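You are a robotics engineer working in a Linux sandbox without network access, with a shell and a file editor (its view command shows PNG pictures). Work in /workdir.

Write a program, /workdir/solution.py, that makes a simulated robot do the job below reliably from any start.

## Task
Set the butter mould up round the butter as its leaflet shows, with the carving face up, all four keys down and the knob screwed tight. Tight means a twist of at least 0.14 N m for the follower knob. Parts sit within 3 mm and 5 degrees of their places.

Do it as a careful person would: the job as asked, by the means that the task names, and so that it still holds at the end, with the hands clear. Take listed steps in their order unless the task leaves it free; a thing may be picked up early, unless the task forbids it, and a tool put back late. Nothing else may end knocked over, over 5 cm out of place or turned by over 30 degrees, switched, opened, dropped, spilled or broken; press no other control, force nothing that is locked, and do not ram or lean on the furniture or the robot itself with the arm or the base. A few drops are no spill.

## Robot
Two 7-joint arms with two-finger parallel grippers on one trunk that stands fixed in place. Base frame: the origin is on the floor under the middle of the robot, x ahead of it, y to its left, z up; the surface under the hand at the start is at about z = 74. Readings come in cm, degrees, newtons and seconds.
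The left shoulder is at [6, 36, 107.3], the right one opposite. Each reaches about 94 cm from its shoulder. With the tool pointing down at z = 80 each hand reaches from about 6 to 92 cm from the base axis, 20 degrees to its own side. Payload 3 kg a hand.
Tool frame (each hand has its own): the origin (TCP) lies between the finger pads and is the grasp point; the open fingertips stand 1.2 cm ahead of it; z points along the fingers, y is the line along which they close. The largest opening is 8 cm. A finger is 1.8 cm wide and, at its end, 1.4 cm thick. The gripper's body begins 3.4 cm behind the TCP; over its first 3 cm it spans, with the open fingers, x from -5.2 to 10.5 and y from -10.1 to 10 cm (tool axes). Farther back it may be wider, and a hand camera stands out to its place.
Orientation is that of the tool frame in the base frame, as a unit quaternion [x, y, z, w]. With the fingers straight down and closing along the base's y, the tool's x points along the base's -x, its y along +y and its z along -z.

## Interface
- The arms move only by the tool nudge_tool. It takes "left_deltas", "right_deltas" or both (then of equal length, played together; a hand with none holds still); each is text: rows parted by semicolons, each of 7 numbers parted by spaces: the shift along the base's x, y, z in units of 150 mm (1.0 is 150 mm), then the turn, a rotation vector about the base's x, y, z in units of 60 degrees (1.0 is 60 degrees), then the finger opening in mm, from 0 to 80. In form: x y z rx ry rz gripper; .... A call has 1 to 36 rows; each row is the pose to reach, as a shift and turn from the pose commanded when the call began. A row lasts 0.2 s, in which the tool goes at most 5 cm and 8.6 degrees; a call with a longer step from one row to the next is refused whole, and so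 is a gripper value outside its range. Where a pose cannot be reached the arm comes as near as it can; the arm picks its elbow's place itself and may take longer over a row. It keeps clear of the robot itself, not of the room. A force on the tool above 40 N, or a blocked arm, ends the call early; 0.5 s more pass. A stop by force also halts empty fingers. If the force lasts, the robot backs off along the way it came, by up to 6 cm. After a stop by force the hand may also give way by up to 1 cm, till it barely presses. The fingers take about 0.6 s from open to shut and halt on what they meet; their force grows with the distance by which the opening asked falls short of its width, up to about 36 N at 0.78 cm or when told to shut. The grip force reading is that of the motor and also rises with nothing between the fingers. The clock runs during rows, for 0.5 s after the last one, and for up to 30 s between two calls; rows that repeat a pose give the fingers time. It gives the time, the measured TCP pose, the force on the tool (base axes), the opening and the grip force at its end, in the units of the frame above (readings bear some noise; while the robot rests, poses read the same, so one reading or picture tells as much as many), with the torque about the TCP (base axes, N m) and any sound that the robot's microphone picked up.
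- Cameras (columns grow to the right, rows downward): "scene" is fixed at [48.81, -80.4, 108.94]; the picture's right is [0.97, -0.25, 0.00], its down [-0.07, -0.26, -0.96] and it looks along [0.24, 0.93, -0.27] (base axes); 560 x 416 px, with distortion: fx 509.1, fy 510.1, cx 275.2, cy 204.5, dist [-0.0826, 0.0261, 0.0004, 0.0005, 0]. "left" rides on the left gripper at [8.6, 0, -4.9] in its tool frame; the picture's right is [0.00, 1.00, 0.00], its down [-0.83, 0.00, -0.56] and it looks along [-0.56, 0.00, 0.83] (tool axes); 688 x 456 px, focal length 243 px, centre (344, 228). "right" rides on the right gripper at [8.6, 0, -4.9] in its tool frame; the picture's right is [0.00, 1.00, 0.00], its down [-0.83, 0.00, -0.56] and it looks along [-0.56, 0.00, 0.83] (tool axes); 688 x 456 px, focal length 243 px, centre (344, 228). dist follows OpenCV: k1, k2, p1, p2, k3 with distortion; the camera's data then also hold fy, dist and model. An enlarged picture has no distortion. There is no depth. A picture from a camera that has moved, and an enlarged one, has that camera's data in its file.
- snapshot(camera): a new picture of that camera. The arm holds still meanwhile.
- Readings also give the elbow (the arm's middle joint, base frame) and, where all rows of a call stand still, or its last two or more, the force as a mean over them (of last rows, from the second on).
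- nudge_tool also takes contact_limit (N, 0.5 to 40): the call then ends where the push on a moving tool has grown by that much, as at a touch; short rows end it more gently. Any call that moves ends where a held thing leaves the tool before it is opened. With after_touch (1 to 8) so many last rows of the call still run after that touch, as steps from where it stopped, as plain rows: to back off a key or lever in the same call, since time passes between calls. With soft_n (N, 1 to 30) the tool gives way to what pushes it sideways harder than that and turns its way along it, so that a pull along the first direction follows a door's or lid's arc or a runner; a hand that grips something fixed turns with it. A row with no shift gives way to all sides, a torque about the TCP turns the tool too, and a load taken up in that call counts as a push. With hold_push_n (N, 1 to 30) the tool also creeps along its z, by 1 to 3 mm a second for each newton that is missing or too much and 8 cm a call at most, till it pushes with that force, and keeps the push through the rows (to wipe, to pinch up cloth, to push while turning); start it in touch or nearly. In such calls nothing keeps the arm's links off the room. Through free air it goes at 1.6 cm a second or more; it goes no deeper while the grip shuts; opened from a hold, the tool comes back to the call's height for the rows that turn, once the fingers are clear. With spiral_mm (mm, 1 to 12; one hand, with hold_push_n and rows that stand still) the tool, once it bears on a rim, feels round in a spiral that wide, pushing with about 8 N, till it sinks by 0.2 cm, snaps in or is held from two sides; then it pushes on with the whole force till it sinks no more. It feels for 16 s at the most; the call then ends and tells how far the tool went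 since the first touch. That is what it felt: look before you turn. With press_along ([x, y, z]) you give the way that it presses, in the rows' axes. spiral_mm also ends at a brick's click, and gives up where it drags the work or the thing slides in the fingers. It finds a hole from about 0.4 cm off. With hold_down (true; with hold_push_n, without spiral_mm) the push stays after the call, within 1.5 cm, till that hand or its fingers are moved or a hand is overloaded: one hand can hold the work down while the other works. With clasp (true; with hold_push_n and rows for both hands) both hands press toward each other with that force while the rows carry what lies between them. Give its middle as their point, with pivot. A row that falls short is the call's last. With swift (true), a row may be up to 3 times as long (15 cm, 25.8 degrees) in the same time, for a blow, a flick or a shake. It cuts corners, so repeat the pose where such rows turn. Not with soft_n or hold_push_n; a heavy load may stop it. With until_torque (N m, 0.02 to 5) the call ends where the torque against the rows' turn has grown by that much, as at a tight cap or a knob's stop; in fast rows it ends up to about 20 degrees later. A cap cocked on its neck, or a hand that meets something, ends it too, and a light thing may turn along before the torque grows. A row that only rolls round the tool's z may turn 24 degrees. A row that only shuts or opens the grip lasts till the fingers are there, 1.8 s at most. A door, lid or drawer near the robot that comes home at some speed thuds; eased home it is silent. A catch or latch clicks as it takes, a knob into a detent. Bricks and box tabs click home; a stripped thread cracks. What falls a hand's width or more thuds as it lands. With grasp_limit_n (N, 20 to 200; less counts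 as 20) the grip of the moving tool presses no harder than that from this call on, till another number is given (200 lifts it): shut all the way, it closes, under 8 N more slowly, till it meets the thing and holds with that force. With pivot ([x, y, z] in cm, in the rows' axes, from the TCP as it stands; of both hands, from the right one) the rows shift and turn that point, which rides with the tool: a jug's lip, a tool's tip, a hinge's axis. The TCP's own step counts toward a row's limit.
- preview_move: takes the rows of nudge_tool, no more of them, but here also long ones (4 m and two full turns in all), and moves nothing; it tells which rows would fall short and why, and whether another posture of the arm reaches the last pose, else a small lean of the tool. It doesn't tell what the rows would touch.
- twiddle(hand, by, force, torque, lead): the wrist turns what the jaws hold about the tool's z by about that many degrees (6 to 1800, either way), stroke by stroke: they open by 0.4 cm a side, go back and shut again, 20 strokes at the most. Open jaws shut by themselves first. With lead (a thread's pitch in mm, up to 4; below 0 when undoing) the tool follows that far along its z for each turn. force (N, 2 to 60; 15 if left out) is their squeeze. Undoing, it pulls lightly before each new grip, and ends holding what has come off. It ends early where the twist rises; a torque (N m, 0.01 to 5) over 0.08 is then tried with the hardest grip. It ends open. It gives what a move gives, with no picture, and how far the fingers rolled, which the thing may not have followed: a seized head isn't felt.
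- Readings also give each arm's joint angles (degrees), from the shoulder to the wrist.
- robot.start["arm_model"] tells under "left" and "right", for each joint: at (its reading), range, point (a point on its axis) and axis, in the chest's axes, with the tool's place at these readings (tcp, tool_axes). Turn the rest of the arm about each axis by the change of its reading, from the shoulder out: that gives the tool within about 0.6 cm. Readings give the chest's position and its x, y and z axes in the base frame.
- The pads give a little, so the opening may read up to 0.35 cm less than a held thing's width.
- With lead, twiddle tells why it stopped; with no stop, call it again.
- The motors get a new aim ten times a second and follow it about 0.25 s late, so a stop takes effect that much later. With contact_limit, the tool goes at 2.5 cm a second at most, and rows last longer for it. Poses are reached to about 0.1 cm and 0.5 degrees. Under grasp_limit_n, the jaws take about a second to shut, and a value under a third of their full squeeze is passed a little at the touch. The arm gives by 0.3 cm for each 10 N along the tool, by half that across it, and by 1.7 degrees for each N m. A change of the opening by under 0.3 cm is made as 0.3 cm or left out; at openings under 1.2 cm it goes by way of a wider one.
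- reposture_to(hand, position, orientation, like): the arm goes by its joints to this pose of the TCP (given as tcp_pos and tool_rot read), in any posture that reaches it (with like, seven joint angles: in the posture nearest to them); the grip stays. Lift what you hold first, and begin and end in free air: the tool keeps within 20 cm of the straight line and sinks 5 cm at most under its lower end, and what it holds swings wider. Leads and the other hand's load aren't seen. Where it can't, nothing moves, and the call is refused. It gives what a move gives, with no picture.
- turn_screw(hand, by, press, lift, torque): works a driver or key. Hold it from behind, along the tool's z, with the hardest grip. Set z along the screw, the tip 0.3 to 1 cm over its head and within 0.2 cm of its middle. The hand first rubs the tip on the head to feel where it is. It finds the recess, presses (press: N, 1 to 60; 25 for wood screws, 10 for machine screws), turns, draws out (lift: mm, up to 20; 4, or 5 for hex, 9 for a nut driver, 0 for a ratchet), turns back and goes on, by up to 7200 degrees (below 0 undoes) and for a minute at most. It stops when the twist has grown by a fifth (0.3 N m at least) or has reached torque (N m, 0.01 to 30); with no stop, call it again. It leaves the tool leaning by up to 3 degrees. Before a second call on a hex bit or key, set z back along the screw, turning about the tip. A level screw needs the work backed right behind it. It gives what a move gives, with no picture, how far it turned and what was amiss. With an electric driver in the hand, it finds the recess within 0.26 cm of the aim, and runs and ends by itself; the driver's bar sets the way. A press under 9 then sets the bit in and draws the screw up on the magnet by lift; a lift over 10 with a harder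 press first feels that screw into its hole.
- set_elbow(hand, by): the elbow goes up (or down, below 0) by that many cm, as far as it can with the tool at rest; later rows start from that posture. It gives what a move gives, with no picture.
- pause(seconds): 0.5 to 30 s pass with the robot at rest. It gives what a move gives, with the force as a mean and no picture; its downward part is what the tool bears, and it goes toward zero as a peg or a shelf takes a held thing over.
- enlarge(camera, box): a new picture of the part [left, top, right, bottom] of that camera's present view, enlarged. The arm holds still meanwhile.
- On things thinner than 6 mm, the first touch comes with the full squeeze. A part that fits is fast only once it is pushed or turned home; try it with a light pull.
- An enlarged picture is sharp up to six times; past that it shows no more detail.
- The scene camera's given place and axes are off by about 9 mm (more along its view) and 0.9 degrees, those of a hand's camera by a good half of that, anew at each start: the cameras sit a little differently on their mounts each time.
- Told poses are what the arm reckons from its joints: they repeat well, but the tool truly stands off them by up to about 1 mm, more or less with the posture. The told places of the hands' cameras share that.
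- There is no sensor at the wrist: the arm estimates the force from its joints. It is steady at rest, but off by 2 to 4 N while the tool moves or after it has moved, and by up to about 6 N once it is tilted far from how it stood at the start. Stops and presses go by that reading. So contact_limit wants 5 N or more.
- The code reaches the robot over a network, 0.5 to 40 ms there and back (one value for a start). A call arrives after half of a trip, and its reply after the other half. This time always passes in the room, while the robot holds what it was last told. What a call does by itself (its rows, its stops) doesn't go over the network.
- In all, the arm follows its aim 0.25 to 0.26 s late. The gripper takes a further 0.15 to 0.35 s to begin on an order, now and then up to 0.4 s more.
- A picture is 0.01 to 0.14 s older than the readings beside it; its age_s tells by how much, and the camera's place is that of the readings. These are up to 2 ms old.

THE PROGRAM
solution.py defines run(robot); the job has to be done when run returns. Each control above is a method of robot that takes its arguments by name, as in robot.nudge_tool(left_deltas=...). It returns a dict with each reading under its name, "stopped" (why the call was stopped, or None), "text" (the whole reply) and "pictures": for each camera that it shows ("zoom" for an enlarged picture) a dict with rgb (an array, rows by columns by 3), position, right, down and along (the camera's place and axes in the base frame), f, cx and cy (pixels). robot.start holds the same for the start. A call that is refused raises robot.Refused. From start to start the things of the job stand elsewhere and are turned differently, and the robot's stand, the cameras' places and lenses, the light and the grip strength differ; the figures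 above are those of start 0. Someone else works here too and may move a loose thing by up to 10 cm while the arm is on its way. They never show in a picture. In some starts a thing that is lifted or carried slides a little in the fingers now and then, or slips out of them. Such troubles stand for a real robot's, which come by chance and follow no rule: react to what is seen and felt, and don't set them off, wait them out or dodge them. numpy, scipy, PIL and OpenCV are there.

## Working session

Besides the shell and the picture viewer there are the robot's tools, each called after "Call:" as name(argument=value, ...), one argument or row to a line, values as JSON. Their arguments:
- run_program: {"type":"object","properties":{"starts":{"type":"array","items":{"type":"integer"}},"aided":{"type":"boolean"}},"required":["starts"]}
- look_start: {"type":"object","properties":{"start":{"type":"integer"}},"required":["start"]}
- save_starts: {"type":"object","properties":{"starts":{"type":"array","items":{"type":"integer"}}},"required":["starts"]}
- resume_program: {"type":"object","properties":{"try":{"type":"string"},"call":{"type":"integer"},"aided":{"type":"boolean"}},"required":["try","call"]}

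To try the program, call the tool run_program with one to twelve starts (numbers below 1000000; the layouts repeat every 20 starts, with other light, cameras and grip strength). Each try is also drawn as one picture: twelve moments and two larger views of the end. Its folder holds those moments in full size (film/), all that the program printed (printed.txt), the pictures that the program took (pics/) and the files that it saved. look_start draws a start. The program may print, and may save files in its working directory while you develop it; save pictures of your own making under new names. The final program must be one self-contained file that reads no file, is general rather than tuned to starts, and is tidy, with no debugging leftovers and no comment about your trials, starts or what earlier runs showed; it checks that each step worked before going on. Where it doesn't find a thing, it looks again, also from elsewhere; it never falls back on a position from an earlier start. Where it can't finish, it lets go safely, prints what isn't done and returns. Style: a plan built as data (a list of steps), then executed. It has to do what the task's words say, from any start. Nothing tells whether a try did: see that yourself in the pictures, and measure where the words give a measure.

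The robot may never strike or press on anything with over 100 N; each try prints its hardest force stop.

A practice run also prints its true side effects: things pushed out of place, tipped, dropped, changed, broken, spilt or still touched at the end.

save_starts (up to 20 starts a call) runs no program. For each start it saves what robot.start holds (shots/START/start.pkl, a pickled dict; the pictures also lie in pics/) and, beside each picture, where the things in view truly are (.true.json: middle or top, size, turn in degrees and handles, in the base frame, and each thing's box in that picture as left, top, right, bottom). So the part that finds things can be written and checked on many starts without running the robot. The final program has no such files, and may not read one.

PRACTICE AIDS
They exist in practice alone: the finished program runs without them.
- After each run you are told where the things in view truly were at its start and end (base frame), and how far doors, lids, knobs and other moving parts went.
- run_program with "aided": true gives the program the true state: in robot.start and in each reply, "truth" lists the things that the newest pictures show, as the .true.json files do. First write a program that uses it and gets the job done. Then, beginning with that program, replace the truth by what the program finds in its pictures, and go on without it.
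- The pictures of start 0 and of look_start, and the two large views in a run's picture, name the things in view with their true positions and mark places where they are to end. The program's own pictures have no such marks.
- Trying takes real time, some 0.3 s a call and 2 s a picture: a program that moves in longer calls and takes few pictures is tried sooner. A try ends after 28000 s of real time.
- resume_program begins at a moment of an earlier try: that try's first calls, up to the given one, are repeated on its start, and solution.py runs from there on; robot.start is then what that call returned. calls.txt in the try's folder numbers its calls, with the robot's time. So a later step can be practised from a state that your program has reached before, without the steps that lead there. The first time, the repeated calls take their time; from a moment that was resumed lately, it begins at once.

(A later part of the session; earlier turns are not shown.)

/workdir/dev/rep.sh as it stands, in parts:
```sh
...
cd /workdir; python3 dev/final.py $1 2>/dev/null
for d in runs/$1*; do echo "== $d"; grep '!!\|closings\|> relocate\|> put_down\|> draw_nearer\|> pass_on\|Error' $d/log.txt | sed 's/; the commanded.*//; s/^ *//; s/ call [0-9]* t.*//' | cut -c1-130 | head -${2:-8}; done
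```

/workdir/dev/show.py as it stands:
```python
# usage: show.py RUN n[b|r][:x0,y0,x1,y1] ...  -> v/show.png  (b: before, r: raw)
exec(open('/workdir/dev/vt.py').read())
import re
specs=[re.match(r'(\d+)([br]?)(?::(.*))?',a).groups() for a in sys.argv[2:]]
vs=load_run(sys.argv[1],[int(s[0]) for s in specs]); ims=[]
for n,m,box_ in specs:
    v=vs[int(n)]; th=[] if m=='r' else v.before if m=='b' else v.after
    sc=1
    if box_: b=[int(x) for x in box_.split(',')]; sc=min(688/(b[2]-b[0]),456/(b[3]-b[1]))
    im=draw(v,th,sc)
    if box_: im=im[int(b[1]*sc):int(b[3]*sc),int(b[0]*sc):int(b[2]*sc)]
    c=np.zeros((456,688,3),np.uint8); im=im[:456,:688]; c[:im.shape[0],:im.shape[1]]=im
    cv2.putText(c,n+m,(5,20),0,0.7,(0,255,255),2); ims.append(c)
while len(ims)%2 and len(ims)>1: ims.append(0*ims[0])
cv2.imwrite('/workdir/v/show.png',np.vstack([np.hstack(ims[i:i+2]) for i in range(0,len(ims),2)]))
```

```bash
cd /workdir; cat src/e_grasp.py
```

```text
# ---------------------------------------------------------------- choosing grasps

ROUND = circle(1, 0, 12)[:6]

# Where a part can be pinched: the TCP's deepest place, the closing axis, the width and a cost.
# It is fitted with one of the first sort; those of the second only serve to pick it up when it lies otherwise.
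PINCHES = {
    "end": ([((0, 0, 6.5), X, 1.8, 0)],
            [((0, 0, 2.4), Y, 6.0, 0), ((0, 0, 3.7), Z, 7.4, 2), ((0, 0, 1.8), X, 1.8, 1)]),
    "side": ([((x, 0, 5.55), Y, 1.4, abs(x)) for x in (0, -2, 2)],
             [((x, 0, 3.2), Z, 6.4, abs(x) / 4) for x in (0, -4.5, 4.5)] + [((x, 0, 1.0), Y, 1.4, 1) for x in (-3, 3)]),
    "key": ([((0, 0, 4.45), X, 2.2, 0), ((0, 0, 4.45), Y, 0.8, 2)],
            [((0, 0, 1.6), X, 0.8, 0), ((0, 0, 1.6), Y, 0.8, 0), ((0, 0, 2.8), Z, 5.6, 3)]),
    "plate": ([((x, 0, 1.68), Y, 5.8, abs(x) / 2) for x in np.arange(-4.0, 4.1)],
              [((x, 0, 0.55), Y, 5.8, abs(x) / 4) for x in (0, -3, 3, -5.7, 5.7)] + [((x, 0, 0.6), Z, 1.2, 0) for x in (-3, 3)]),
    "butter": ([((x, 0, 2.3), Y, 5.4, 2 * abs(x)) for x in (0, -1, 1)],
               [((0, 0, 2.1), Z, 4.2, 0)] + [((x, 0, z), Y, 5.4, 2 * abs(x)) for x in (0, -1, 1, -2, 2) for z in (1.6, 2.6)]),
    "follower": ([((x, 0, 2.5), Y, 2.2, abs(x)) for x in (0, -2, 2)],
                 [((x, 0, 0.6), Y, 5.8, 0) for x in (0, -3, 3)] + [((x, 0, 1.2), Z, 2.4, 1) for x in (-2.5, 2.5)]),
    "knob": ([((0, 0, 3.3), across, 3.6, 0) for across in ROUND],
             [((0, 0, 0.6), across, 2.4, 0) for across in ROUND] + [((0, 0, 2.2), Z, 4.4, 3)]),
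}
HALF_TURN = [flat(0, 0, 0, yaw) for yaw in (0, 180)]
SYMMETRIES = {kind: HALF_TURN for kind in PINCHES}
SYMMETRIES["knob"] = [flat(0, 0, 0, yaw) for yaw in range(0, 360, 30)]
APPROACH = 4.5


class Grasp:
    """The tool's pose in a part's frame.

    Where the arm cannot come in square, the pads are slanted by a roll till the part comes free and turns square to them.
    """

    def __init__(self, T, width, cost, roll=0.0):
        self.T, self.width, self.cost, self.roll = T, width, cost, roll
        self.aside, self.span, self.opening = 0.0, width, None

    def tool(self, part_pose):
        return part_pose @ self.T @ pose(R=rot(X, self.roll)) @ pose(self.aside * Y)

    def keep_above(self, level, part):
        """Goes less deep where a fingertip would come below the level."""
        tool = self.tool(part.T)
        self.T = backed(self.T, max(0.0, level - lowest(fingers(tool, self.width + 0.8))) / -tool[2, 2])

    def centre_on(self, part):
        """Centres the pads on what lies between them; returns whether both get enough of a bearing."""
        depths, across = np.meshgrid(np.arange(1.2, -1.0, -0.15), np.arange(-4.0, 4.01, 0.05), indexing="ij")
        inside = part.shape.distance(apply(self.tool(np.eye(4)), np.stack([0 * across, across, depths], -1))) < 0
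        sides = [np.where(inside, s * across, -9).max(1) for s in (1, -1)]
        if self.roll:
            self.aside, self.span = (sides[0].max() - sides[1].max()) / 2, sides[0].max() + sides[1].max()
        bearing = min(0.15 * np.sum(side > max(side.max() - 0.6, self.width / 2 - 0.9)) for side in sides)
        return bearing > (1.1 if part.kind == "butter" else 0.4 if part.kind == "key" else 0.5)


def grasps(kind, for_fitting):
    pitches = range(-180, 180, 15) if not for_fitting else (0,) if kind == "knob" else range(-30, 31, 10)
    backs = (0, 0.12) if kind == "plate" and for_fitting else (0, 0.5, 0.95)
    for point, across, width, cost in PINCHES[kind][0 if for_fitting else 1]:
        along = Y if across is Z else -Z
        for closing, pitch, back in itertools.product((across, -across), pitches, backs):
            R = np.c_[np.cross(closing, along), closing, along] @ rot(Y, pitch)
            yield Grasp(backed(pose(point, R), back), width, cost + 2 * back + for_fitting * abs(pitch) / 8)


def top_edge_grasps():
    for pitch, closing in itertools.product((0, -10, 10, -20, 20), (Y, -Y)):
        yield Grasp(pose((0, 0, 6.7 + abs(pitch) / 120), np.c_[np.cross(closing, -Z), closing, -Z] @ rot(Y, pitch)), 1.4, 0)


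def has_room(tool, gap, obstacles, room):
    """Whether the gripper keeps that far off the obstacles and the table; its body needs more than its fingers."""
    hand = gripper(tool, gap)
    needs = ((hand[:2], room), (hand[2:], room + 0.3))
    return (all(lowest(some) - TABLE > need for some, need in needs)
            and all(clearance(some, obstacles, need) >= need for some, need in needs))


def opening_for(grasp, part_pose, part, obstacles, room=0.15):
    """The widest of a few openings with which the hand can come in, or None."""
    tool = grasp.tool(part_pose)
    if clearance(gripper(grasp.T, grasp.width + 0.3), [(part.shape, np.eye(4))], 1.0) < 0.1:
        return None
    for spare in (2.6, 1.6, 0.8):
        opening = min(8.0, grasp.span + spare)
        if all(has_room(backed(tool, by), opening, obstacles + [(part.shape, part_pose)], room) for by in (0, 1.5, APPROACH)):
            return opening
    return None


class Target:
    """A part's place on its base, and the stations (shifts from that place) through which it goes home."""

    def __init__(self, base, place, stations):
        self.base, self.place, self.stations = base, place, stations

    def pose(self, shift=(0, 0, 0)):
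        return self.base.T @ shifted(self.place, shift)

    @property
    def midway(self):
        """The station half along the last stretch."""
        return (self.stations[-2] + self.stations[-1]) / 2

    def way_out(self, part):
        """The shift that draws a part back along the last stretch of its way home; none if it is not on that stretch."""
        here = apply(inv(self.base.T), part.p) - self.place[:3, 3]
        outward = unit(self.stations[-2] - self.stations[-1])
        left = (self.stations[-2] - here) @ outward
        on_it = left > 0 and size(np.cross(here, outward)) < 0.6 and here @ outward > -0.6
        return self.base.T[:3, :3] @ outward * left * on_it

    def turned_for(self, hand, part, grasp, obstacles, room=0.1):
        """This target with the part turned so that the hand can fit it with that grasp, or None."""
        options, last = [], self.midway if part.kind == "side" else 0 * Z
        for symmetry in SYMMETRIES[part.kind]:
            target = Target(self.base, self.place @ symmetry, self.stations)
            tools = [target.pose(shift) @ grasp.T for shift in [last, 12 * Z] + self.stations[:-1]]
            if all(hand.reaches(tool) for tool in tools):
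                camera_outside = size((apply(tools[0], LENS[:3, 3]) - self.base.p)[:2])
                options.append((abs(hand.posture(tools[0])[3] + 45) / 100 - camera_outside / 4, tools, target))
        for _, tools, target in sorted(options, key=lambda option: option[0]):
            if all(has_room(tool, grasp.width + 0.6, obstacles, room) for tool in tools):
                return target
        return None


def picks(hands, part, obstacles, choices, wanted):
    """Yields each hand and grasp that can take the part where it lies and is wanted, the best first."""
    options, unwanted, floor = [], set(), max(TABLE, lowest(bodies([part])))
    for grasp, roll in itertools.product(choices, range(-28, 29, 4)):
        lean = np.degrees(np.arccos(np.clip(-(part.T[2, :3] @ grasp.T[:3, :3] @ (0, -np.sin(np.radians(roll)), np.cos(np.radians(roll)))), -1, 1)))
        if lean < 62:
            cost = grasp.cost + abs(roll) / 3 + lean / 20
            options += [(cost + size(part.p - hand.shoulder) / 5, hand, grasp, roll) for hand in hands]
    for _, hand, square, roll in sorted(options, key=lambda option: option[0]):
        grasp = Grasp(square.T, square.width, square.cost, roll)
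        if (hand, square) not in unwanted and hand.reaches(grasp.tool(part.T), -0.7):
            grasp.keep_above(floor + 0.2, part)
            if grasp.centre_on(part) and all(hand.reaches(shifted(grasp.tool(part.T), up * Z)) for up in (0, 10)):
                grasp.opening = opening_for(grasp, part.T, part, obstacles)
            if grasp.opening and wanted(hand, grasp):
                yield hand, grasp
            elif grasp.opening:
                unwanted.add((hand, square))


def hooks(hands, part, others):
    """Yields a hand, an opening and the tool's stations for sliding the part toward that hand, fingertips behind it."""
    hand, obstacles = min(hands, key=lambda hand: size(part.p - hand.shoulder)), bodies(others)
    inward = square_to(hand.shoulder - part.p, Z)
    way = max((square_to(s * axis, Z) for axis in part.T[:3, :3].T for s in (1, -1) if abs(axis[2]) < 0.6), key=inward.dot)
    yaw = np.degrees(np.arctan2(-way[1], -way[0]))
    points = apply(part.T, part.shape.corners) - part.centre
    ahead = points @ way
    front_foot = part.centre[2] + points[ahead > 0, 2].min()
    back_top = points[ahead < ahead.min() + 0.5, 2].max()
    opening = np.clip(0.45 * np.ptp(points @ np.cross(way, Z)) - 1.5, 0, 6)
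    steps = [t for t in others if t.kind in FITTINGS and apply(t.T, t.shape.corners)[:, 2].max() < front_foot + 0.2]
    rise = max(0.0, min(front_foot, TABLE + 1.3) - lowest(bodies([part]))) * Z
    walls = bodies([t for t in others if t not in steps])
    room = min(0.3, clearance(bodies([part]), walls) - 0.05)
    for length in (9.0, 7.0, 5.0):
        if any(clearance([(part.shape, shifted(part.T, d * way))], walls) < room for d in np.arange(1.0, length + 1)):
            continue
        for lean, depth in itertools.product(range(0, 33, 4), (1.0, 0.6, 0.2, -0.2, -0.5)):
            at_edge = tool_at(part.centre + ahead.min() * way + (back_top - depth) * Z, yaw, lean * np.cross(Z, way))
            behind = (shifted(at_edge, -d * way) for d in np.arange(0.6, 3.0, 0.15))
            tool = next((T for T in behind if clearance(fingers(T, opening), bodies([part])) > 0.3), at_edge)
            tools = [tool_at(tool[:3, 3] + d * way + rise * (d > 1), yaw, max(0.0, lean - 2.5 * d) * np.cross(Z, way))
                     for d in (0.0, 0.5, 3.5, length)]
            if (all(hand.reaches(T) and has_room(T, opening, obstacles, 0.15) for T in tools + [backed(tool, APPROACH)])
                    and has_room(shifted(tool, 0.4 * way), opening, bodies([part]), -0.2)):
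                yield hand, opening, tools


def presses(hands, part, obstacles):
    """Yields each hand and pose in which it can set its shut fingertips on top of the part, the most upright first."""
    long_axis = part.T[:3, np.argmax(part.shape.half)] * [1, 1, 0] * part.shape.half.max()
    columns = [part.centre + share * long_axis + np.arange(12, -12, -0.05)[:, None] * Z for share in (0, 0.4, -0.4, 0.8, -0.8)]
    tops = [inside[0] for inside in (c[part.shape.distance(apply(inv(part.T), c)) < 0] for c in columns) if len(inside)]
    leans = [0 * X] + [lean * axis for lean in (15, 30, 42) for axis in circle(1, 0, 8)]
    for lean, top, yaw in itertools.product(leans, tops, range(0, 360, 30)):
        tool = backed(tool_at(top, yaw, lean), 1.2 + size(lean) / 60)
        for hand in sorted(hands, key=lambda hand: size(top - hand.shoulder)):
            if all(hand.reaches(T) and has_room(T, 0, obstacles, 0.1) for T in (tool, backed(tool, APPROACH))):
                yield hand, tool


def drags(hands, part, others):
    """Yields a hand, where it presses on the part, and a slide; first those after which the part can be picked."""
    obstacles, choices, in_vain = bodies(others), list(grasps(part.kind, True)) + list(grasps(part.kind, False)), []
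    face = max((s * axis for axis in part.T[:3, :3].T for s in (1, -1)), key=Z.dot)
    ways = [d + max(0.0, -(face @ d) / face[2]) * Z for d in sorted(circle(1, 0, 16), key=X.dot)]
    ways += [s * axis * [1, 1, 0] for axis in part.T[:3, :3].T for s in (1, -1) if abs(axis[2]) < 0.3]
    room = clearance(bodies([part]), obstacles, 0.0) - 0.05
    pressed = list(itertools.islice(presses(hands, part, obstacles), 150))
    for length, way in itertools.product((4, 7, 10), ways):
        path = [d * way + 0.2 * Z for d in range(1, length + 1)]
        if all(clearance([(part.shape, shifted(part.T, shift))], obstacles, 0.0) > room for shift in path):
            for hand, tool in pressed:
                if all(hand.reaches(shifted(tool, shift)) and has_room(shifted(tool, shift), 0, obstacles, 0.1) for shift in path[::-3]):
                    if any(picks(hands, part.copy_at(shifted(part.T, (length - 1.5) * way)), obstacles, choices, lambda *_: True)):
                        yield hand, tool, length * way * [1, 1, 0]
                    in_vain.append((hand, tool, length * way * [1, 1, 0]))
                    break
    yield from sorted(in_vain, key=lambda drag: drag[2] @ X - size(drag[2]))


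def spot_for(hand, part, hold, obstacles):
    """A pose on the bare table in front of the robot at which the hand can lay the part down, or None."""
    rests = [R @ S[:3, :3] for R, _ in KINDS[part.kind].rests for S in SYMMETRIES[part.kind]]
    rests = sorted(rests, key=lambda R: (R @ hold[:3, :3].T)[2, 2])[:3] + [DOWN @ hold[:3, :3]]
    spots = [(x, y, TABLE) for x in range(44, 70, 4) for y in range(-40, 41, 4)]
    spots.sort(key=lambda spot: size(np.subtract(spot[:2], (50, 16 * hand.side))))
    for rest, spot in itertools.product(rests, spots):
        for yaw in range(0, 360, 45):
            T = resting(part.shape, rot(Z, yaw) @ rest, np.array(spot))
            tool = T @ inv(hold)
            if lowest(gripper(tool, hand.width + 1)) < TABLE + 0.1:
                break
            if (hand.reaches(tool, 3) and hand.reaches(shifted(tool, 12 * Z), 3) and clearance([(part.shape, T)], obstacles, 5) > 4
                    and clearance(gripper(tool, 8), obstacles) > 1):
                return T
    return None


def meeting_pose(giver, given, taker, taken):
    """A pose in mid-air at which both hands can hold the part, each coming from its own side; or None."""
    apart = unit((taken.T - given.T)[:3, 2]) * giver.side
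    mean = (taken.T + given.T)[:3, 2]
    down = square_to(mean + 0.01 * given.T[:3, 0], apart)
    for lean in (20, 0, 40, 60, 90, 120, 150, 180, 210, 240, 270, 300, 330):
        for yaw in (0, -20, 20):
            R = rot(Z, yaw) @ rot(Y, -lean) @ DOWN @ np.array([np.cross(apart, down), apart, down])
            T = pose(np.array([58, 0, TABLE + 27]) - R @ taken.T[:3, 3], R)
            tools = ((giver, T @ given.T), (taker, T @ taken.T), (taker, backed(T @ taken.T, 10)))
            if all(hand.reaches(tool) and tool[2, 2] < 0.1 for hand, tool in tools):
                return T
    return None


def hands_apart(one, other):
    """Whether two grippers keep clear of each other; their bodies need more room than their fingers."""
    return clearance(one[2:], other[2:], 1.0) > 0.8 and clearance(one, other, 0.4) > 0.3


def handover(giver, given, taker, part, target, obstacles):
    """The taker's grasp and the meeting pose for passing the part on so that it can be fitted, or None."""
    for taken in sorted(grasps(part.kind, True), key=lambda grasp: grasp.cost):
        taken.opening = min(8.0, taken.width + 1.8)
        moments = ((given.width, taken.opening, 0), (given.width, taken.opening, 3), (given.width, taken.width, 0),
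                   (given.width + 1.0, taken.width, 0))
        if (taken.T[:3, 2] @ given.T[:3, 2] < 0.3 and taken.centre_on(part)
                and all(hands_apart(gripper(given.T, a), gripper(backed(taken.T, back), b)) for a, b, back in moments)):
            meeting = meeting_pose(giver, given, taker, taken)
            if meeting is not None and target.turned_for(taker, part, taken, obstacles):
                return taken, meeting
    return None
```

```bash
cd /workdir; awk '/> fit_part butter/{p=1} /> hang_on/{p=0} p' runs/068_start174/log.txt | cut -c1-230 | head -12; echo; awk '/> fit_part butter/{p=1} /> fit_part key/{p=0} p' runs/068_start160/log.txt | grep -v "confirm.*sole\|measure_hold" | cut -c1-200 | head -50; grep -l -i "dent" runs/*/*.txt 2>/dev/null | head
```

```text
 > fit_part butter 0 call 100 t 222.3
  examine [v34,v35] butter@[ 90.35 -32.4   77.4 ]/139/t0 but 152/172 true[ 0.05  0.   -0.  ] 
  choose_pick butter@[ 90.35 -32.4   77.4 ]/139/t0 [right,G(p[1.17 0.   2.77] z[-0.34  0.   -0.94] y[ 0. -1.  0.] w5.4 r0 o8.0)] J[71.08 19.12 47.95 57.28] 
  confirm v36 True butter@[ 90.34 -32.39  77.4 ]/139/t0 step[-0.01  0.   -0.01 -0.2   0.15 -0.01] but 228/258 true[ 0.06 -0.01  0.  ] 
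  confirm v37 True butter@[ 90.35 -32.39  77.41]/139/t0 step[ 0.   -0.01  0.01 -0.15  0.1  -0.01] but 226/257 true[ 0.05 -0.01 -0.01] 
  closings 24N n1 5.18>4.88/16.0
  measure_hold v38 tcp[ 1.26 -0.02  2.79] lean[-0.34  0.   -0.94] but 6/67 true[-0.1   0.01 -0.01] 
  measure_hold v39 tcp[ 1.25 -0.02  2.8 ] lean[-0.34 -0.   -0.94] but 10/69 true[-0.08 -0.07  0.01] 
  confirm v39 True sole@[65.1   0.38 75.4 ]/92/t0 step[-0.02  0.02 -0.06 -0.01 -0.06  0.15] sol 32/35 end 139/164 pla 92/96 true[ 0.    0.12 -0.  ] 
  measure off[ 0.08 -0.08  7.59 -0.15 -0.1  -0.36] F[-1.6 -2.2  0.3] ae[0.03 0.11 0.04] 
  measure_hold v40 tcp[ 1.25 -0.02  2.8 ] lean[-0.34 -0.   -0.94] sol 32/35 end 139/164 pla 92/96 true[-0.09 -0.08  0.05] 
  confirm v40 True sole@[65.11  0.35 75.38]/92/t0 step[ 0.01 -0.03 -0.02  0.    0.05 -0.14] sol 11/13 end 65/79 end 44/46 true[-0.01  0.15  0.02] 

 > fit_part butter 0 call 164 t 378.3
  examine [v56,v57] butter@[ 79.24 -21.95  77.44]/87/t0 but 156/172 true[-0.04  0.15 -0.04] 
  choose_pick butter@[ 79.24 -21.95  77.44]/87/t0 [right,G(p[0.  0.  2.3] z[ 0.  0. -1.] y[0. 1. 0.] w5.4 r0 o8.0)] J[ 66.38   0.09  49.53 -76.49] 
  confirm v58 True butter@[ 79.22 -21.94  77.43]/87/t0 step[-0.02  0.01 -0.01 -0.03 -0.1  -0.  ] but 239/257 true[-0.02  0.14 -0.03] 
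  confirm v59 True butter@[ 79.24 -21.94  77.47]/87/t0 step[0.01 0.   0.04 0.05 0.19 0.03] but 237/257 true[-0.04  0.14 -0.07] 
  closings 27N n19 5.30>5.21/3.1 5.31>5.35/2.4 5.31>5.35/1.5 5.31>5.40/2.2 5.32>5.33/1.7 5.32>5.37/1.2 5.32>5.34/1.6 5.33>5.40/1.9 5.33>5.34/1.1 5.33>5.40/2.2 5.33>5.22/2.9 5.34>5.38/1.7 5.34>5.40/2.1
  measure off[-0.02  0.08  7.48 -0.2  -0.14 -0.01] F[ 2.1 -0.9 -1.2] ae[-0.04  0.    0.  ] 
  measure off[ 0.01 -0.08  1.06  0.17 -0.01 -0.18] F[ 1.9  0.7 -1.5] ae[ 0.06 -0.    0.04] 
  measure off[ 0.    0.01 -0.01 -0.02 -0.02  0.29] F[ 1.8  0.5 -0.1] ae[-0.01  0.03 -0.01] 
  grip right 6.30 gap 6.31 N 0.0
  misfit [v64] 0.01 [ 0.01 -0.   -0.   -0.14 -0.07  0.04] but 71/74 true[-0.    0.13 -0.09] 
 > hang_on_tenons side 0 call 271 t 542.8
  choose_pick side@[77.56 25.23 78.03]/-91/t0 [left,G(p[0.   0.   5.55] z[ 0.  0. -1.] y[0. 1. 0.] w1.4 r0 o4.0)] J[ 63.85   0.06  47.48 -81.98] 
  confirm v65 True side@[77.57 25.24 78.  ]/-90/t0 step[ 0.02 -0.02 -0.03 -0.09  0.04  0.09] rac 47/49 sid 81/92 sid 123/148 key 51/62 key 51/60 key 45/62 key 51/61 true[0.03 0.06 0.  ] 
  confirm v66 True side@[77.57 25.29 77.99]/-91/t0 step[-0.02  0.07 -0.01  0.01  0.02 -0.05] rac 30/31 sid 85/87 sid 59/77 key 55/63 key 55/62 key 1/2 key 52/62 true[0.03 0.01 0.01] 
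  grip left 0.00 gap 1.40 N 27.4
  measure off[-0.23 -4.88  8.04 -0.18  0.03 -0.11] F[ 0.7  0.6 -0.5] ae[ 0.04 -0.06  0.02] 
  measure off[ 0.1  -4.78  0.97 -0.27  0.26 -0.2 ] F[-0.1 -0.6  0. ] ae[-0.07  0.06 -0.03] 
  measure off[-0.13 -4.22  0.11  0.2  -0.05 -0.16] F[0.  0.4 0.1] ae[ 0.07 -0.06  0.03] 
  measure off[ 0.09 -2.03  0.03  0.24  0.05  0.22] F[ 0.1 -0.3 -0.4] ae[-0.03  0.07 -0.01] 
  grip left 2.30 gap 2.29 N 0.0
 > slide_home side 0 call 293 t 579.5
  examine [v72,v73] sole@[63.3  -1.54 75.41]/89/t0 sol 235/297 end 274/325 end 280/323 pla 84/113 but 148/156 sid 286/329 true[ 0.    0.14 -0.01] 
  misfit [v72,v73] 2.06 [ 0.01 -0.   -0.05 -0.03  0.03  0.01] sid 264/307 true[0.03 0.18 0.05] 
  confirm v74 True side@[69.05 -1.47 80.02]/90/t0 step[ 0.    0.01  0.07  0.1  -0.01 -0.02] sol 72/95 end 85/121 end 93/111 pla 35/56 but 63/66 sid 82/85 true[ 0.05  0.17 -0.02] 
  grip right 0.00 gap 1.36 N 26.9
  measure off[ 0.01  0.02  0.06 -0.45 -0.2  -0.03] F[ 4.4  0.2 -1.1] ae[0.04 0.03 0.01] 
  grip right 2.30 gap 2.37 N 0.0
  examine [v76,v77] sole@[63.3  -1.52 75.4 ]/89/t0 sol 259/308 end 256/316 end 276/315 pla 51/59 but 117/124 sid 272/305 true[ 0.    0.12 -0.  ] 
  misfit [v76,v77] 0.10 [-0.01  0.   -0.05 -0.06  0.15 -0.03] sid 253/284 true[0.04 0.08 0.04] 
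 > hang_on_tenons side 1 call 311 t 613.2
  choose_pick side@[83.09 25.25 77.98]/-90/t0 [left,G(p[0.   0.   5.55] z[ 0.  0. -1.] y[0. 1. 0.] w1.4 r0 o4.0)] J[ 69.46   0.11  59.43 -82.63] 
  confirm v78 True side@[83.08 25.23 77.99]/-90/t0 step[ 0.02 -0.02  0.    0.03 -0.04  0.04] rac 71/75 sid 83/92 key 54/62 key 56/62 key 52/62 key 55/61 true[ 0.02 -0.03  0.01] 
  confirm v79 True side@[83.08 25.25 78.  ]/-91/t0 step[-0.01  0.03  0.01 -0.    0.02 -0.02] rac 49/51 sid 84/87 key 54/58 key 53/63 key 53/63 key 57/62 true[ 0.02 -0.05  0.  ] 
  grip left 0.00 gap 1.40 N 27.3
  measure off[-0.11  4.84  7.99  0.18  0.08 -0.38] F[ 1.6 -0.4 -0.9] ae[-0.05 -0.01  0.03] 
  measure off[0.   4.78 0.9  0.13 0.33 0.09] F[ 0.7 -0.1  0.5] ae[ 0.04 -0.   -0.08] 
  measure off[-0.03  4.19  0.13 -0.08 -0.2   0.14] F[ 0.4 -0.6 -0.8] ae[-0.01 -0.03  0.07] 
  measure off[ 0.01  2.03  0.01 -0.08 -0.15  0.22] F[ 0.8 -0.6 -0.3] ae[ 0.02  0.01 -0.04] 
  grip left 2.30 gap 2.29 N 0.1
 > slide_home side 1 call 333 t 651.6
  examine [v85,v86] sole@[63.3  -1.54 75.39]/89/t0 sol 178/209 end 213/250 end 219/242 pla 17/31 but 121/124 sid 271/304 sid 283/335 true[0.   0.14 0.01] 
  misfit [v85,v86] 2.01 [ 0.   -0.01 -0.02 -0.05 -0.07  0.02] sid 282/336 true[0.03 0.15 0.03] 
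  confirm v87 True side@[57.57 -1.54 80.01]/90/t0 step[-0.01  0.01  0.04  0.05 -0.01 -0.  ] sol 47/64 end 85/97 end 56/66 pla 42/56 but 63/66 sid 84/95 sid 76/85 true[ 0.03  0.14 -0.01] 
  grip right 0.00 gap 1.36 N 26.8
  measure off[ 0.01 -0.04 -0.08  0.25 -0.28  0.17] F[-2.1 -0.3  1.3] ae[-0.02 -0.01 -0.08] 
  grip right 2.30 gap 2.37 N 0.0
  examine [v89,v90] sole@[63.29 -1.54 75.39]/90/t0 sol 239/282 end 222/269 end 216/251 pla 1/1 but 86/87 sid 270/304 sid 264/307 true[0.01 0.14 0.01] 
  misfit [v89,v90] 0.06 [-0.01 -0.   -0.03 -0.04  0.04  0.07] sid 262/307 true[-0.03  0.09  0.03] 
```

```bash
cd /workdir; awk '/> fit_part key 0/{p=1} p' runs/068_start160/log.txt | grep -v "confirm.*sole\|measure_hold\|^ *grip\|misfit.*\(end\|sid\|pla\)" | cut -c1-190 | grep -n "" | sed -n '1,400p' | grep "!!\|> fit\|> put\|> pass\|> drag\|choose_pick\|\* \|misfit.* but" | cut -c1-175 | head -70
```

```text
1: > fit_part key 0 call 351 t 684.6
2:  choose_pick key@[65.95 15.89 77.21]/-91/t1 [left,G(p[0.  0.  5.4] z[ 0.  0. -1.] y[1. 0. 0.] w2.2 r-4 o4.8499999999999925)] J[  54.37    6.16   32.68 -167.51] 
5:  !! DROP key@[67.49 -1.1  88.84]/-91/t1
6:  !! fit_part the left hand dropped it
10:   misfit [v94,v95] 0.02 [-0.01  0.02 -0.   -0.03  0.2   0.06] but 85/86 true[-0.    0.12 -0.  ] 
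11: > fit_part key 0 call 375 t 732.3
27:   !! relocate the key cannot be found
31:   misfit [v118,v119] 0.02 [-0.    0.02 -0.    0.01  0.07  0.08] but 85/87 true[ 0.    0.09 -0.  ] 
32: > fit_part key 0 call 436 t 968.4
48:   !! relocate the key cannot be found
52:   misfit [v142,v143] 0.04 [-0.02  0.03 -0.   -0.2   0.18  0.09] but 86/88 true[ 0.01  0.1  -0.01] 
53: > fit_part key 0 call 495 t 1192.7
66:  choose_pick key@[60.22  0.41 81.94]/-28/t82 [None,None] JNone (26s)
67:  > drag key@[60.22  0.41 81.94]/-28/t82 call 529 t 1350.0
68:      * left [60.29  2.71 84.39] F [1.4, -0.2, 1.1] gap 0.0 20.9 ['stopped in row 18 (left hand): touch']
73:  choose_pick key@[63.82 -1.26 82.27]/88/t90 [right,G(p[ 0.   -1.02  1.6 ] z[ 0.  1. -0.] y[-1.  0.  0.] w0.8 r0 o2.4000000000000004)] J[  59.93    1.31   45.08 -145.98] 
76:  > pass_on right . call 559 t 1446.4
80:     * left [68.77 -9.34 87.38] F [2.3, 0.1, 3.4] gap 2.15 27.3 ['stopped in row 11 (left hand): touch']
83:     * left [68.61 -9.35 87.38] F [1.6, 0.8, 3.9] gap 2.15 27.0 ['stopped in row 8 (left hand): touch']
88: > fit_part key 1 call 592 t 1499.3
89:  choose_pick key@[65.97 21.94 77.17]/-90/t0 [left,G(p[0.  0.  5.4] z[ 0.  0. -1.] y[1. 0. 0.] w2.2 r0 o4.800000000000001)] J[  53.11    0.45   32.38 -167.37] 
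92:  !! DROP key@[65.92 21.78 85.16]/-90/t0
93:  !! fit_part the left hand dropped it
97:   misfit [v182,v183] 0.26 [ 0.05  0.03 -0.   -0.05 -0.18 -0.09] but 44/90 true[-0.54  0.1  -0.01] 
99: > fit_part key 1 call 611 t 1533.5
101:  choose_pick key@[65.95 21.69 77.29]/-94/t4 [left,G(p[0.  0.  5.4] z[ 0.  0. -1.] y[1. 0. 0.] w2.2 r0 o4.800000000000001)] J[  54.41    4.45   37.8  -166.1 ] 
105:     * left [57.99 -9.3  88.7 ] F [1.4, -0.1, 0.6] gap 2.15 27.1 ['stopped in row 8 (left hand): touch']
109:     * left [57.89 -9.36 87.42] F [1.9, -0.4, 3.5] gap 2.15 27.0 ['stopped in row 8 (left hand): touch']
112:     * left [57.89 -9.24 87.47] F [0.7, -0.4, 2.1] gap 2.15 26.6 ['stopped in row 7 (left hand): touch']
115:     * left [57.93 -9.25 87.47] F [1.7, 0.1, 2.3] gap 2.15 27.2 ['stopped in row 8 (left hand): touch']
118:     * left [58.11 -9.31 87.4 ] F [2.3, 0.6, 2.9] gap 2.15 27.2 ['stopped in row 7 (left hand): touch']
121:     * left [57.99 -9.22 87.43] F [0.1, -0.7, 2.1] gap 2.15 27.0 ['stopped in row 6 (left hand): touch']
124:     * left [58.01 -9.41 87.44] F [1.2, 1.1, 2.0] gap 2.15 26.9 ['stopped in row 6 (left hand): touch']
127:  !! fit_part the key does not go home
131:   misfit [v205,v206] 0.26 [ 0.09  0.02  0.   -0.13  0.05  0.21] but 44/91 true[-0.58  0.1  -0.04] 
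134: > fit_part key 1 call 673 t 1643.4
137:     * left [58.   -9.33 87.38] F [1.9, 0.7, 2.3] gap 2.15 26.8 ['stopped in row 8 (left hand): touch']
140:     * left [57.86 -9.26 87.5 ] F [0.9, 0.1, 2.4] gap 2.15 27.1 ['stopped in row 7 (left hand): touch']
143:     * left [57.91 -9.25 87.52] F [1.6, 1.4, 2.0] gap 2.15 27.0 ['stopped in row 7 (left hand): touch']
146:     * left [58.   -9.27 87.44] F [2.5, 0.4, 2.7] gap 2.15 26.7 ['stopped in row 8 (left hand): touch']
149:     * left [57.87 -9.15 87.44] F [1.9, 0.3, 2.8] gap 2.15 26.8 ['stopped in row 8 (left hand): touch']
152:     * left [57.79 -9.48 87.49] F [0.7, 0.4, 1.9] gap 2.15 26.6 ['stopped in row 8 (left hand): touch']
155:  !! fit_part the key does not go home
159:   misfit [v223,v224] 0.25 [ 0.11  0.01 -0.   -0.31  0.13  0.43] but 46/91 true[-0.61  0.11 -0.01] 
161: > fit_part key 1 call 712 t 1709.9
163:     * left [58.11 -9.3  88.68] F [0.8, 0.9, 1.9] gap 2.15 27.3 ['stopped in row 7 (left hand): touch']
166:     * left [58.1  -9.33 88.67] F [2.0, 0.9, 1.7] gap 2.15 27.5 ['stopped in row 7 (left hand): touch']
172: > fit_part key 2 call 733 t 1744.5
173:  choose_pick key@[70.96 15.71 77.17]/-90/t0 [left,G(p[0.  0.  5.4] z[ 0.  0. -1.] y[1. 0. 0.] w2.2 r0 o4.800000000000001)] J[  59.65    0.21   40.79 -163.14] 
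180: > fit_part key 3 call 754 t 1777.7
181:  choose_pick key@[71.01 21.79 77.18]/-90/t0 [left,G(p[0.  0.  5.4] z[ 0.  0. -1.] y[1. 0. 0.] w2.2 r0 o4.800000000000001)] J[  58.23    0.06   39.19 -167.8 ] 
185:     * left [58.36  6.52 88.6 ] F [2.2, -1.2, 1.4] gap 2.15 27.6 ['stopped in row 7 (left hand): touch']
188:     * left [58.54  6.53 88.59] F [1.2, 0.4, 1.1] gap 2.15 26.9 ['stopped in row 7 (left hand): touch']
192:     * left [58.25  6.51 87.32] F [0.5, -0.9, 3.5] gap 2.15 27.3 ['stopped in row 8 (left hand): touch']
197: > fit_part follower 0 call 787 t 1827.9
199:  choose_pick follower@[ 56.38 -28.32  76.97]/141/t10 [right,G(p[0.  0.  2.5] z[ 0.17  0.   -0.98] y[0. 1. 0.] w2.2 r0 o4.800000000000001)] J[  42.41   21.25   16.78 -152.
202:  !! DROP follower@[61.91 -6.77 89.68]/99/t2
203:  !! fit_part the right hand dropped it
207:   misfit [v258,v259] 0.24 [-0.24  0.02  0.   -0.88  0.3   1.57] but 50/89 true[-0.16  0.09 -0.  ] 
212: > fit_part follower 0 call 812 t 1870.3
217:  choose_pick follower@[61.97 -6.81 85.03]/99/t0 [right,G(p[0.  0.  2.5] z[ 0.  0. -1.] y[0. 1. 0.] w2.2 r0 o3.8000000000000003)] J[ 54.29   0.04  40.39 -71.62] 
224: > fit_part knob 0 call 845 t 1926.3
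226:  choose_pick knob@[60.42 16.14 77.76]/165/t95 [left,G(p[0.   0.48 0.73] z[ 0.   -0.97 -0.26] y[1. 0. 0.] w2.4 r0 o5.0)] J[50.66 38.29 33.2  60.65] 
229:  !! DROP knob@[60.42 16.07 84.22]/165/t95
230:  !! fit_part the left hand dropped it
239: > fit_part knob 0 call 869 t 1973.3
241:  choose_pick knob@[60.53 15.31 77.59]/161/t75 [right,G(p[0.82 1.42 1.04] z[-0.48 -0.84 -0.26] y[ 0.87 -0.5   0.  ] w2.4 r0 o3.2)] J[62.74 44.37 40.75 17.58] (3s)
244:  !! fit_part the fingers missed the knob
253: > fit_part knob 0 call 891 t 2028.4
255:  choose_pick knob@[61.97 15.76 77.56]/166/t78 [right,G(p[0.78 1.36 1.02] z[-0.48 -0.84 -0.26] y[ 0.87 -0.5   0.  ] w2.4 r0 o3.2)] J[63.95 43.12 41.75 10.09] 
```

```bash
cd /workdir; awk '/> fit_part knob 0/{p=1} p' runs/068_start160/log.txt | grep -v "confirm.*sole\|misfit\|examine.*sole\|> inspect\|> recover" | cut -c1-215 | head -40
```

```text
 > fit_part knob 0 call 845 t 1926.3
  examine [v273,v274] knob@[60.42 16.14 77.76]/165/t95 kno 128/152 true[-0.02 -0.04 -0.16] 
  choose_pick knob@[60.42 16.14 77.76]/165/t95 [left,G(p[0.   0.48 0.73] z[ 0.   -0.97 -0.26] y[1. 0. 0.] w2.4 r0 o5.0)] J[50.66 38.29 33.2  60.65] 
  confirm v275 True knob@[60.4  16.12 77.76]/165/t95 step[-0.03 -0.02  0.   -0.12 -0.35 -0.07] kno 214/255 true[ 0.   -0.02 -0.16] 
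  confirm v276 True knob@[60.4  16.12 77.74]/165/t95 step[ 0.01 -0.   -0.02  0.09 -0.43  0.04] kno 213/254 true[-0.   -0.02 -0.14] 
  grip left 0.00 gap 2.29 N 27.0
  !! DROP knob@[60.42 16.07 84.22]/165/t95
  !! fit_part the left hand dropped it
  grip left 0.00 gap 0.00 N 21.5
 > fit_part knob 0 call 869 t 1973.3
  examine [v279,v280] knob@[60.53 15.31 77.59]/161/t75 kno 116/129 true[ 0.07 -0.01 -0.09] 
  choose_pick knob@[60.53 15.31 77.59]/161/t75 [right,G(p[0.82 1.42 1.04] z[-0.48 -0.84 -0.26] y[ 0.87 -0.5   0.  ] w2.4 r0 o3.2)] J[62.74 44.37 40.75 17.58] (3s)
  confirm v281 True knob@[60.53 15.2  77.46]/162/t75 step[ 0.01 -0.12 -0.13  0.35  0.77  0.41] kno 187/232 true[0.07 0.1  0.04] 
  confirm v282 True knob@[60.53 15.2  77.47]/162/t75 step[ 0.    0.01 -0.    0.53  0.33  0.16] kno 185/234 true[0.07 0.1  0.03] 
  grip right 0.00 gap 0.00 N 21.1
  !! fit_part the fingers missed the knob
  grip right 0.00 gap 0.00 N 20.7
 > fit_part knob 0 call 891 t 2028.4
  examine [v285,v286] knob@[61.97 15.76 77.56]/166/t78 kno 119/137 true[ 0.03 -0.06 -0.06] 
  choose_pick knob@[61.97 15.76 77.56]/166/t78 [right,G(p[0.78 1.36 1.02] z[-0.48 -0.84 -0.26] y[ 0.87 -0.5   0.  ] w2.4 r0 o3.2)] J[63.95 43.12 41.75 10.09] 
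  confirm v287 True knob@[61.98 15.66 77.43]/166/t78 step[ 0.02 -0.1  -0.12  0.08  0.51  0.11] kno 193/237 true[0.02 0.04 0.07] 
  confirm v288 True knob@[61.98 15.69 77.47]/166/t77 step[-0.    0.03  0.02  0.43 -0.49  0.05] kno 189/239 true[0.02 0.01 0.03] 
  grip right 0.00 gap 0.00 N 18.9
  !! fit_part the fingers missed the knob
  grip right 0.00 gap 0.00 N 18.6
 > fit_part knob 0 call 912 t 2076.0
  examine [v291,v292] knob@[63.6  15.74 77.59]/163/t77 kno 119/138 true[-0.   -0.04 -0.09] 
  choose_pick knob@[63.6  15.74 77.59]/163/t77 [right,G(p[0.9  1.56 1.08] z[-0.48 -0.84 -0.26] y[ 0.87 -0.5   0.  ] w2.4 r4 o3.549999999999993)] J[65.17 46.62 45.75 14.9 ] (6s)
  confirm v293 True knob@[63.6  15.65 77.45]/163/t77 step[ 0.   -0.09 -0.14  0.36  0.98  0.3 ] kno 197/237 true[-0.    0.05  0.05] 
  confirm v294 True knob@[63.61 15.68 77.49]/164/t76 step[0.02 0.03 0.01 1.29 0.83 0.62] kno 194/239 true[-0.01  0.02  0.01] 
  choose_pick knob@[63.61 15.68 77.49]/163/t76 [right,G(p[0.92 1.6  1.09] z[-0.48 -0.84 -0.26] y[ 0.87 -0.5   0.  ] w2.4 r4 o2.699999999999993)] J[64.84 47.4  44.   15.78] (5s)
  confirm v295 True knob@[63.6  15.65 77.44]/163/t77 step[-0.02 -0.04 -0.02 -0.72  1.2  -0.08] kno 194/237 true[-0.    0.05  0.06] 
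  confirm v296 True knob@[63.6  15.69 77.5 ]/163/t77 step[0.   0.04 0.04 1.07 1.11 0.46] kno 206/239 true[ 0.    0.01 -0.  ] 
  choose_pick knob@[63.6  15.69 77.5 ]/163/t77 [right,G(p[0.91 1.58 1.09] z[-0.48 -0.84 -0.26] y[ 0.87 -0.5   0.  ] w2.4 r4 o2.749999999999993)] J[64.95 47.12 44.58 15.48] (5s)
  confirm v297 True knob@[63.61 15.65 77.45]/163/t77 step[ 0.01 -0.04 -0.03 -0.33  1.04 -0.01] kno 196/237 true[-0.01  0.05  0.05] 
  confirm v298 True knob@[63.61 15.68 77.49]/164/t76 step[ 0.01  0.03 -0.    1.34  0.99  0.77] kno 192/239 true[-0.01  0.02  0.01] 
  choose_pick knob@[63.61 15.68 77.49]/163/t76 [right,G(p[0.81 1.39 1.03] z[-0.48 -0.84 -0.26] y[-0.87  0.5   0.  ] w2.4 r0 o3.2)] J[  64.97   41.62   42.86 -169.38] (31s)
  confirm v299 True knob@[63.59 15.74 77.59]/163/t77 step[-0.05  0.06  0.14 -0.72  1.31 -0.28] kno 185/206 true[ 0.01 -0.04 -0.09] 
  confirm v300 True knob@[63.59 15.75 77.56]/163/t77 step[ 0.01  0.01 -0.04  0.43  0.52  0.24] kno 171/192 true[ 0.01 -0.05 -0.06] 
  grip right 0.00 gap 0.00 N 18.8
```

```bash
cd /workdir; export OMP_NUM_THREADS=1; python3 dev/show.py 068_start160 279 280 282 281
```

```text
(no output)
```

View /workdir/v/show.png

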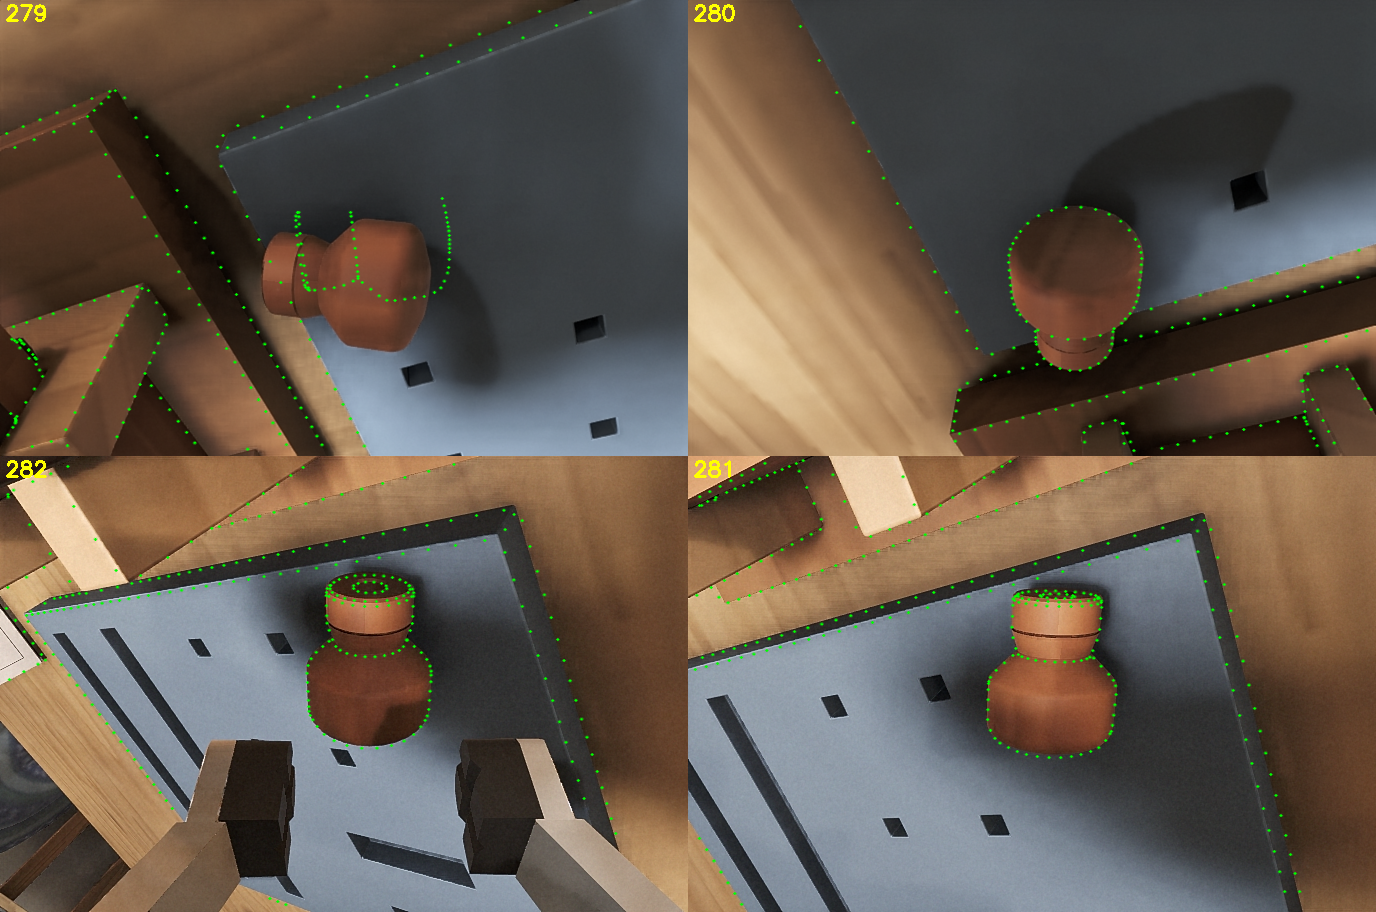

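```bash
cd /workdir; grep -h '!!' runs/06[1-8]*/log.txt | grep -v "DROP\|dropped it" | sed 's/^ *!! //; s/stopped in row [0-9]* ([a-z ]*)//; s/; the commanded.*//; s/\(left\|right\) hand/hand/' | sort | uniq -c | sort -rn | head -30; grep -c "missed" runs/06[1-8]*/log.txt | grep -v ":0"; grep -B1 -A1 "held thing left" runs/06[1-8]*/log.txt | grep '!!' | cut -c1-90
```

```text
     15 fit_part the key cannot be brought to its place
     13 fit_part the key lies where no hand can take it
      7 measure_hold the butter has slipped out
      7 hang_on_tenons the side lies where no hand can take it
      7 fit_part the plate lies where no hand can take it
      6 fit_part the hand : the held thing left the tool
      5 fit_part the key does not go home
      4 fit_part the fingers missed the knob
      3 relocate the sole cannot be found
      3 hang_on_tenons the hand : the held thing left the tool
      2 relocate the knob cannot be found
      2 relocate the key cannot be found
      2 measure the mould is not where it was
      1 relocate the side cannot be found
      1 put_down the hand met something on its way down
      1 pass_on the hand : the held thing left the tool
      1 hang_on_tenons the side does not come free
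      1 fit_part the plate does not come free
      1 fit_part the key does not come free
      1 fit_part the butter does not go home
runs/068_start160/log.txt:4
runs/063_start101/log.txt:  !! hang_on_tenons the left hand stopped in row 4 (left hand): 
runs/063_start42/log.txt:  !! fit_part the left hand stopped in row 21 (left hand): the he
runs/063_start42/log.txt:  !! fit_part the left hand stopped in row 7 (left hand): the hel
runs/064_start106/log.txt-  !! fit_part the key does not come free
runs/064_start108/log.txt-  !! fit_part the plate does not come free
runs/064_start110/log.txt-  !! hang_on_tenons the side does not come free
runs/064_start110/log.txt:  !! fit_part the left hand stopped in row 4 (left hand): the he
runs/065_start117/log.txt:   !! pass_on the left hand stopped in row 4 (left hand): the he
runs/065_start130/log.txt:  !! fit_part the left hand stopped in row 4 (left hand): the he
runs/065_start130/log.txt:  !! hang_on_tenons the left hand stopped in row 4 (left hand): 
runs/065_start141/log.txt:  !! hang_on_tenons the left hand stopped in row 4 (left hand): 
runs/067_start157/log.txt:  !! fit_part the left hand stopped in row 4 (left hand): the he
runs/068_start160/log.txt:  !! fit_part the right hand stopped in row 5 (right hand): the 
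```

```bash
cd /workdir; for r in 063_start42 065_start113 065_start126 068_start165 068_start174 064_start121 065_start141; do echo $r $(grep -h "grip .* 0.00 gap" runs/$r/log.txt | head -3 | awk '{print $2,$5,$7}') $(grep -h closings runs/$r/log.txt | head -1 | cut -c1-60); done; grep -h closings runs/0[2-5]*/log.txt 2>/dev/null | cut -c1-70 | sort -k2,2 | awk '{s=$2+0; if (s<27) print}' | head -30; ls runs | wc -l; ls *.md dev | head -50
```

```text
063_start42 left 1.79 22.4 left 0.00 15.3 left 5.97 22.3 closings 22N n2 5.03>5.12/3.0 5.18>5.19/1.6
065_start113 left 1.78 23.7 left 1.78 23.8 right 5.81 23.6 closings 24N n1 5.18>5.21/3.7
065_start126 left 1.77 24.0 left 1.77 23.7 right 5.81 23.8 closings 24N n2 5.03>5.17/4.5 5.18>5.30/1.9
068_start165 left 1.78 23.7 left 1.78 24.0 right 5.80 24.0 closings 24N n1 5.18>5.21/3.3
068_start174 left 1.78 24.4 left 1.78 24.2 right 5.81 23.9 closings 24N n1 5.18>4.88/16.0
064_start121 left 1.78 26.1 left 0.00 20.4 left 1.78 25.6 closings 26N n10 5.35>5.23/3.4 5.35>5.38/1.7 5.35>5.40/2.8
065_start141 left 1.78 26.0 left 1.78 26.4 right 5.77 25.8 closings 26N n25 5.29>5.14/5.4 5.29>5.32/1.1 5.29>5.35/1.0
  closings 5.40>5.40/0.3 5.36>5.38/2.3 5.33>5.22/3.2
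  closings 5.40>5.40/0.5 5.36>5.40/0.1 5.33>5.38/2.2 5.31>5.32/1.5 5.2
  closings 5.40>5.42/0.3 5.36>5.38/2.0 5.33>5.32/2.2 5.31>5.18/4.5
  closings 5.40>5.44/2.7 5.36>5.43/2.9 5.33>5.41/2.2 5.31>5.37/2.9 5.2
  closings 5.70>5.66/0.6 5.69>5.70/0.4 5.67>5.70/0.0 5.33>5.33/1.0 5.6
115

dev:
base.py
bv.py
bw.py
bx.py
by.py
bz.py
cover.py
dims.py
drop.py
dropsim.py
e1.py
e2.py
e3.py
ed.py
feas.py
final.py
hooks.py
lay.py
lg.sh
m1.py
m2.py
m3.py
m4.py
mk.sh
q.py
rep.sh
resume.py
show.py
sum.sh
surv.py
t1.py
t2.py
vt.py
x0.py
x1.py
x2.py
x3.py
```

```bash
cd /workdir; ls runs | head -80 | tr '\n' ' '; ls runs/068_start174
```

```text
002_start1 003_start0 004_start0 005_start0 006_start0 007_start0 007_start1 007_start2 007_start3 007_start4 007_start5 007_start6 007_start7 007_start8 007_start9 008_start11 009_start11 010_start0 011_start0 012_start0 013_start3 014_start13 015_start0 016_start13 017_start13 018_start21 018_start22 018_start27 019_start41 019_start42 019_start52 019_start54 020_start41 021_start41 022_start41 023_start41 024_start41 025_start41 026_start41 027_start41 028_start41 029_start42 030_start42 031_start42 032_start41 033_start41 034_start41 035_start41 036_start41 037_start41 038_start41 039_start41 040_start41 041_start41 042_start41 043_start41 044_start62 044_start69 044_start72 044_start74 045_start69 046_start62 047_start62 048_start69 049_start69 050_start69 051_start69 052_start54 053_start89 053_start92 053_start94 053_start96 054_start89 054_start91 054_start94 054_start96 055_start89 056_start89 057_start42 058_start42 calls.txt
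film
film.png
log.pkl
log.txt
pics
printed.txt
solution.py
```

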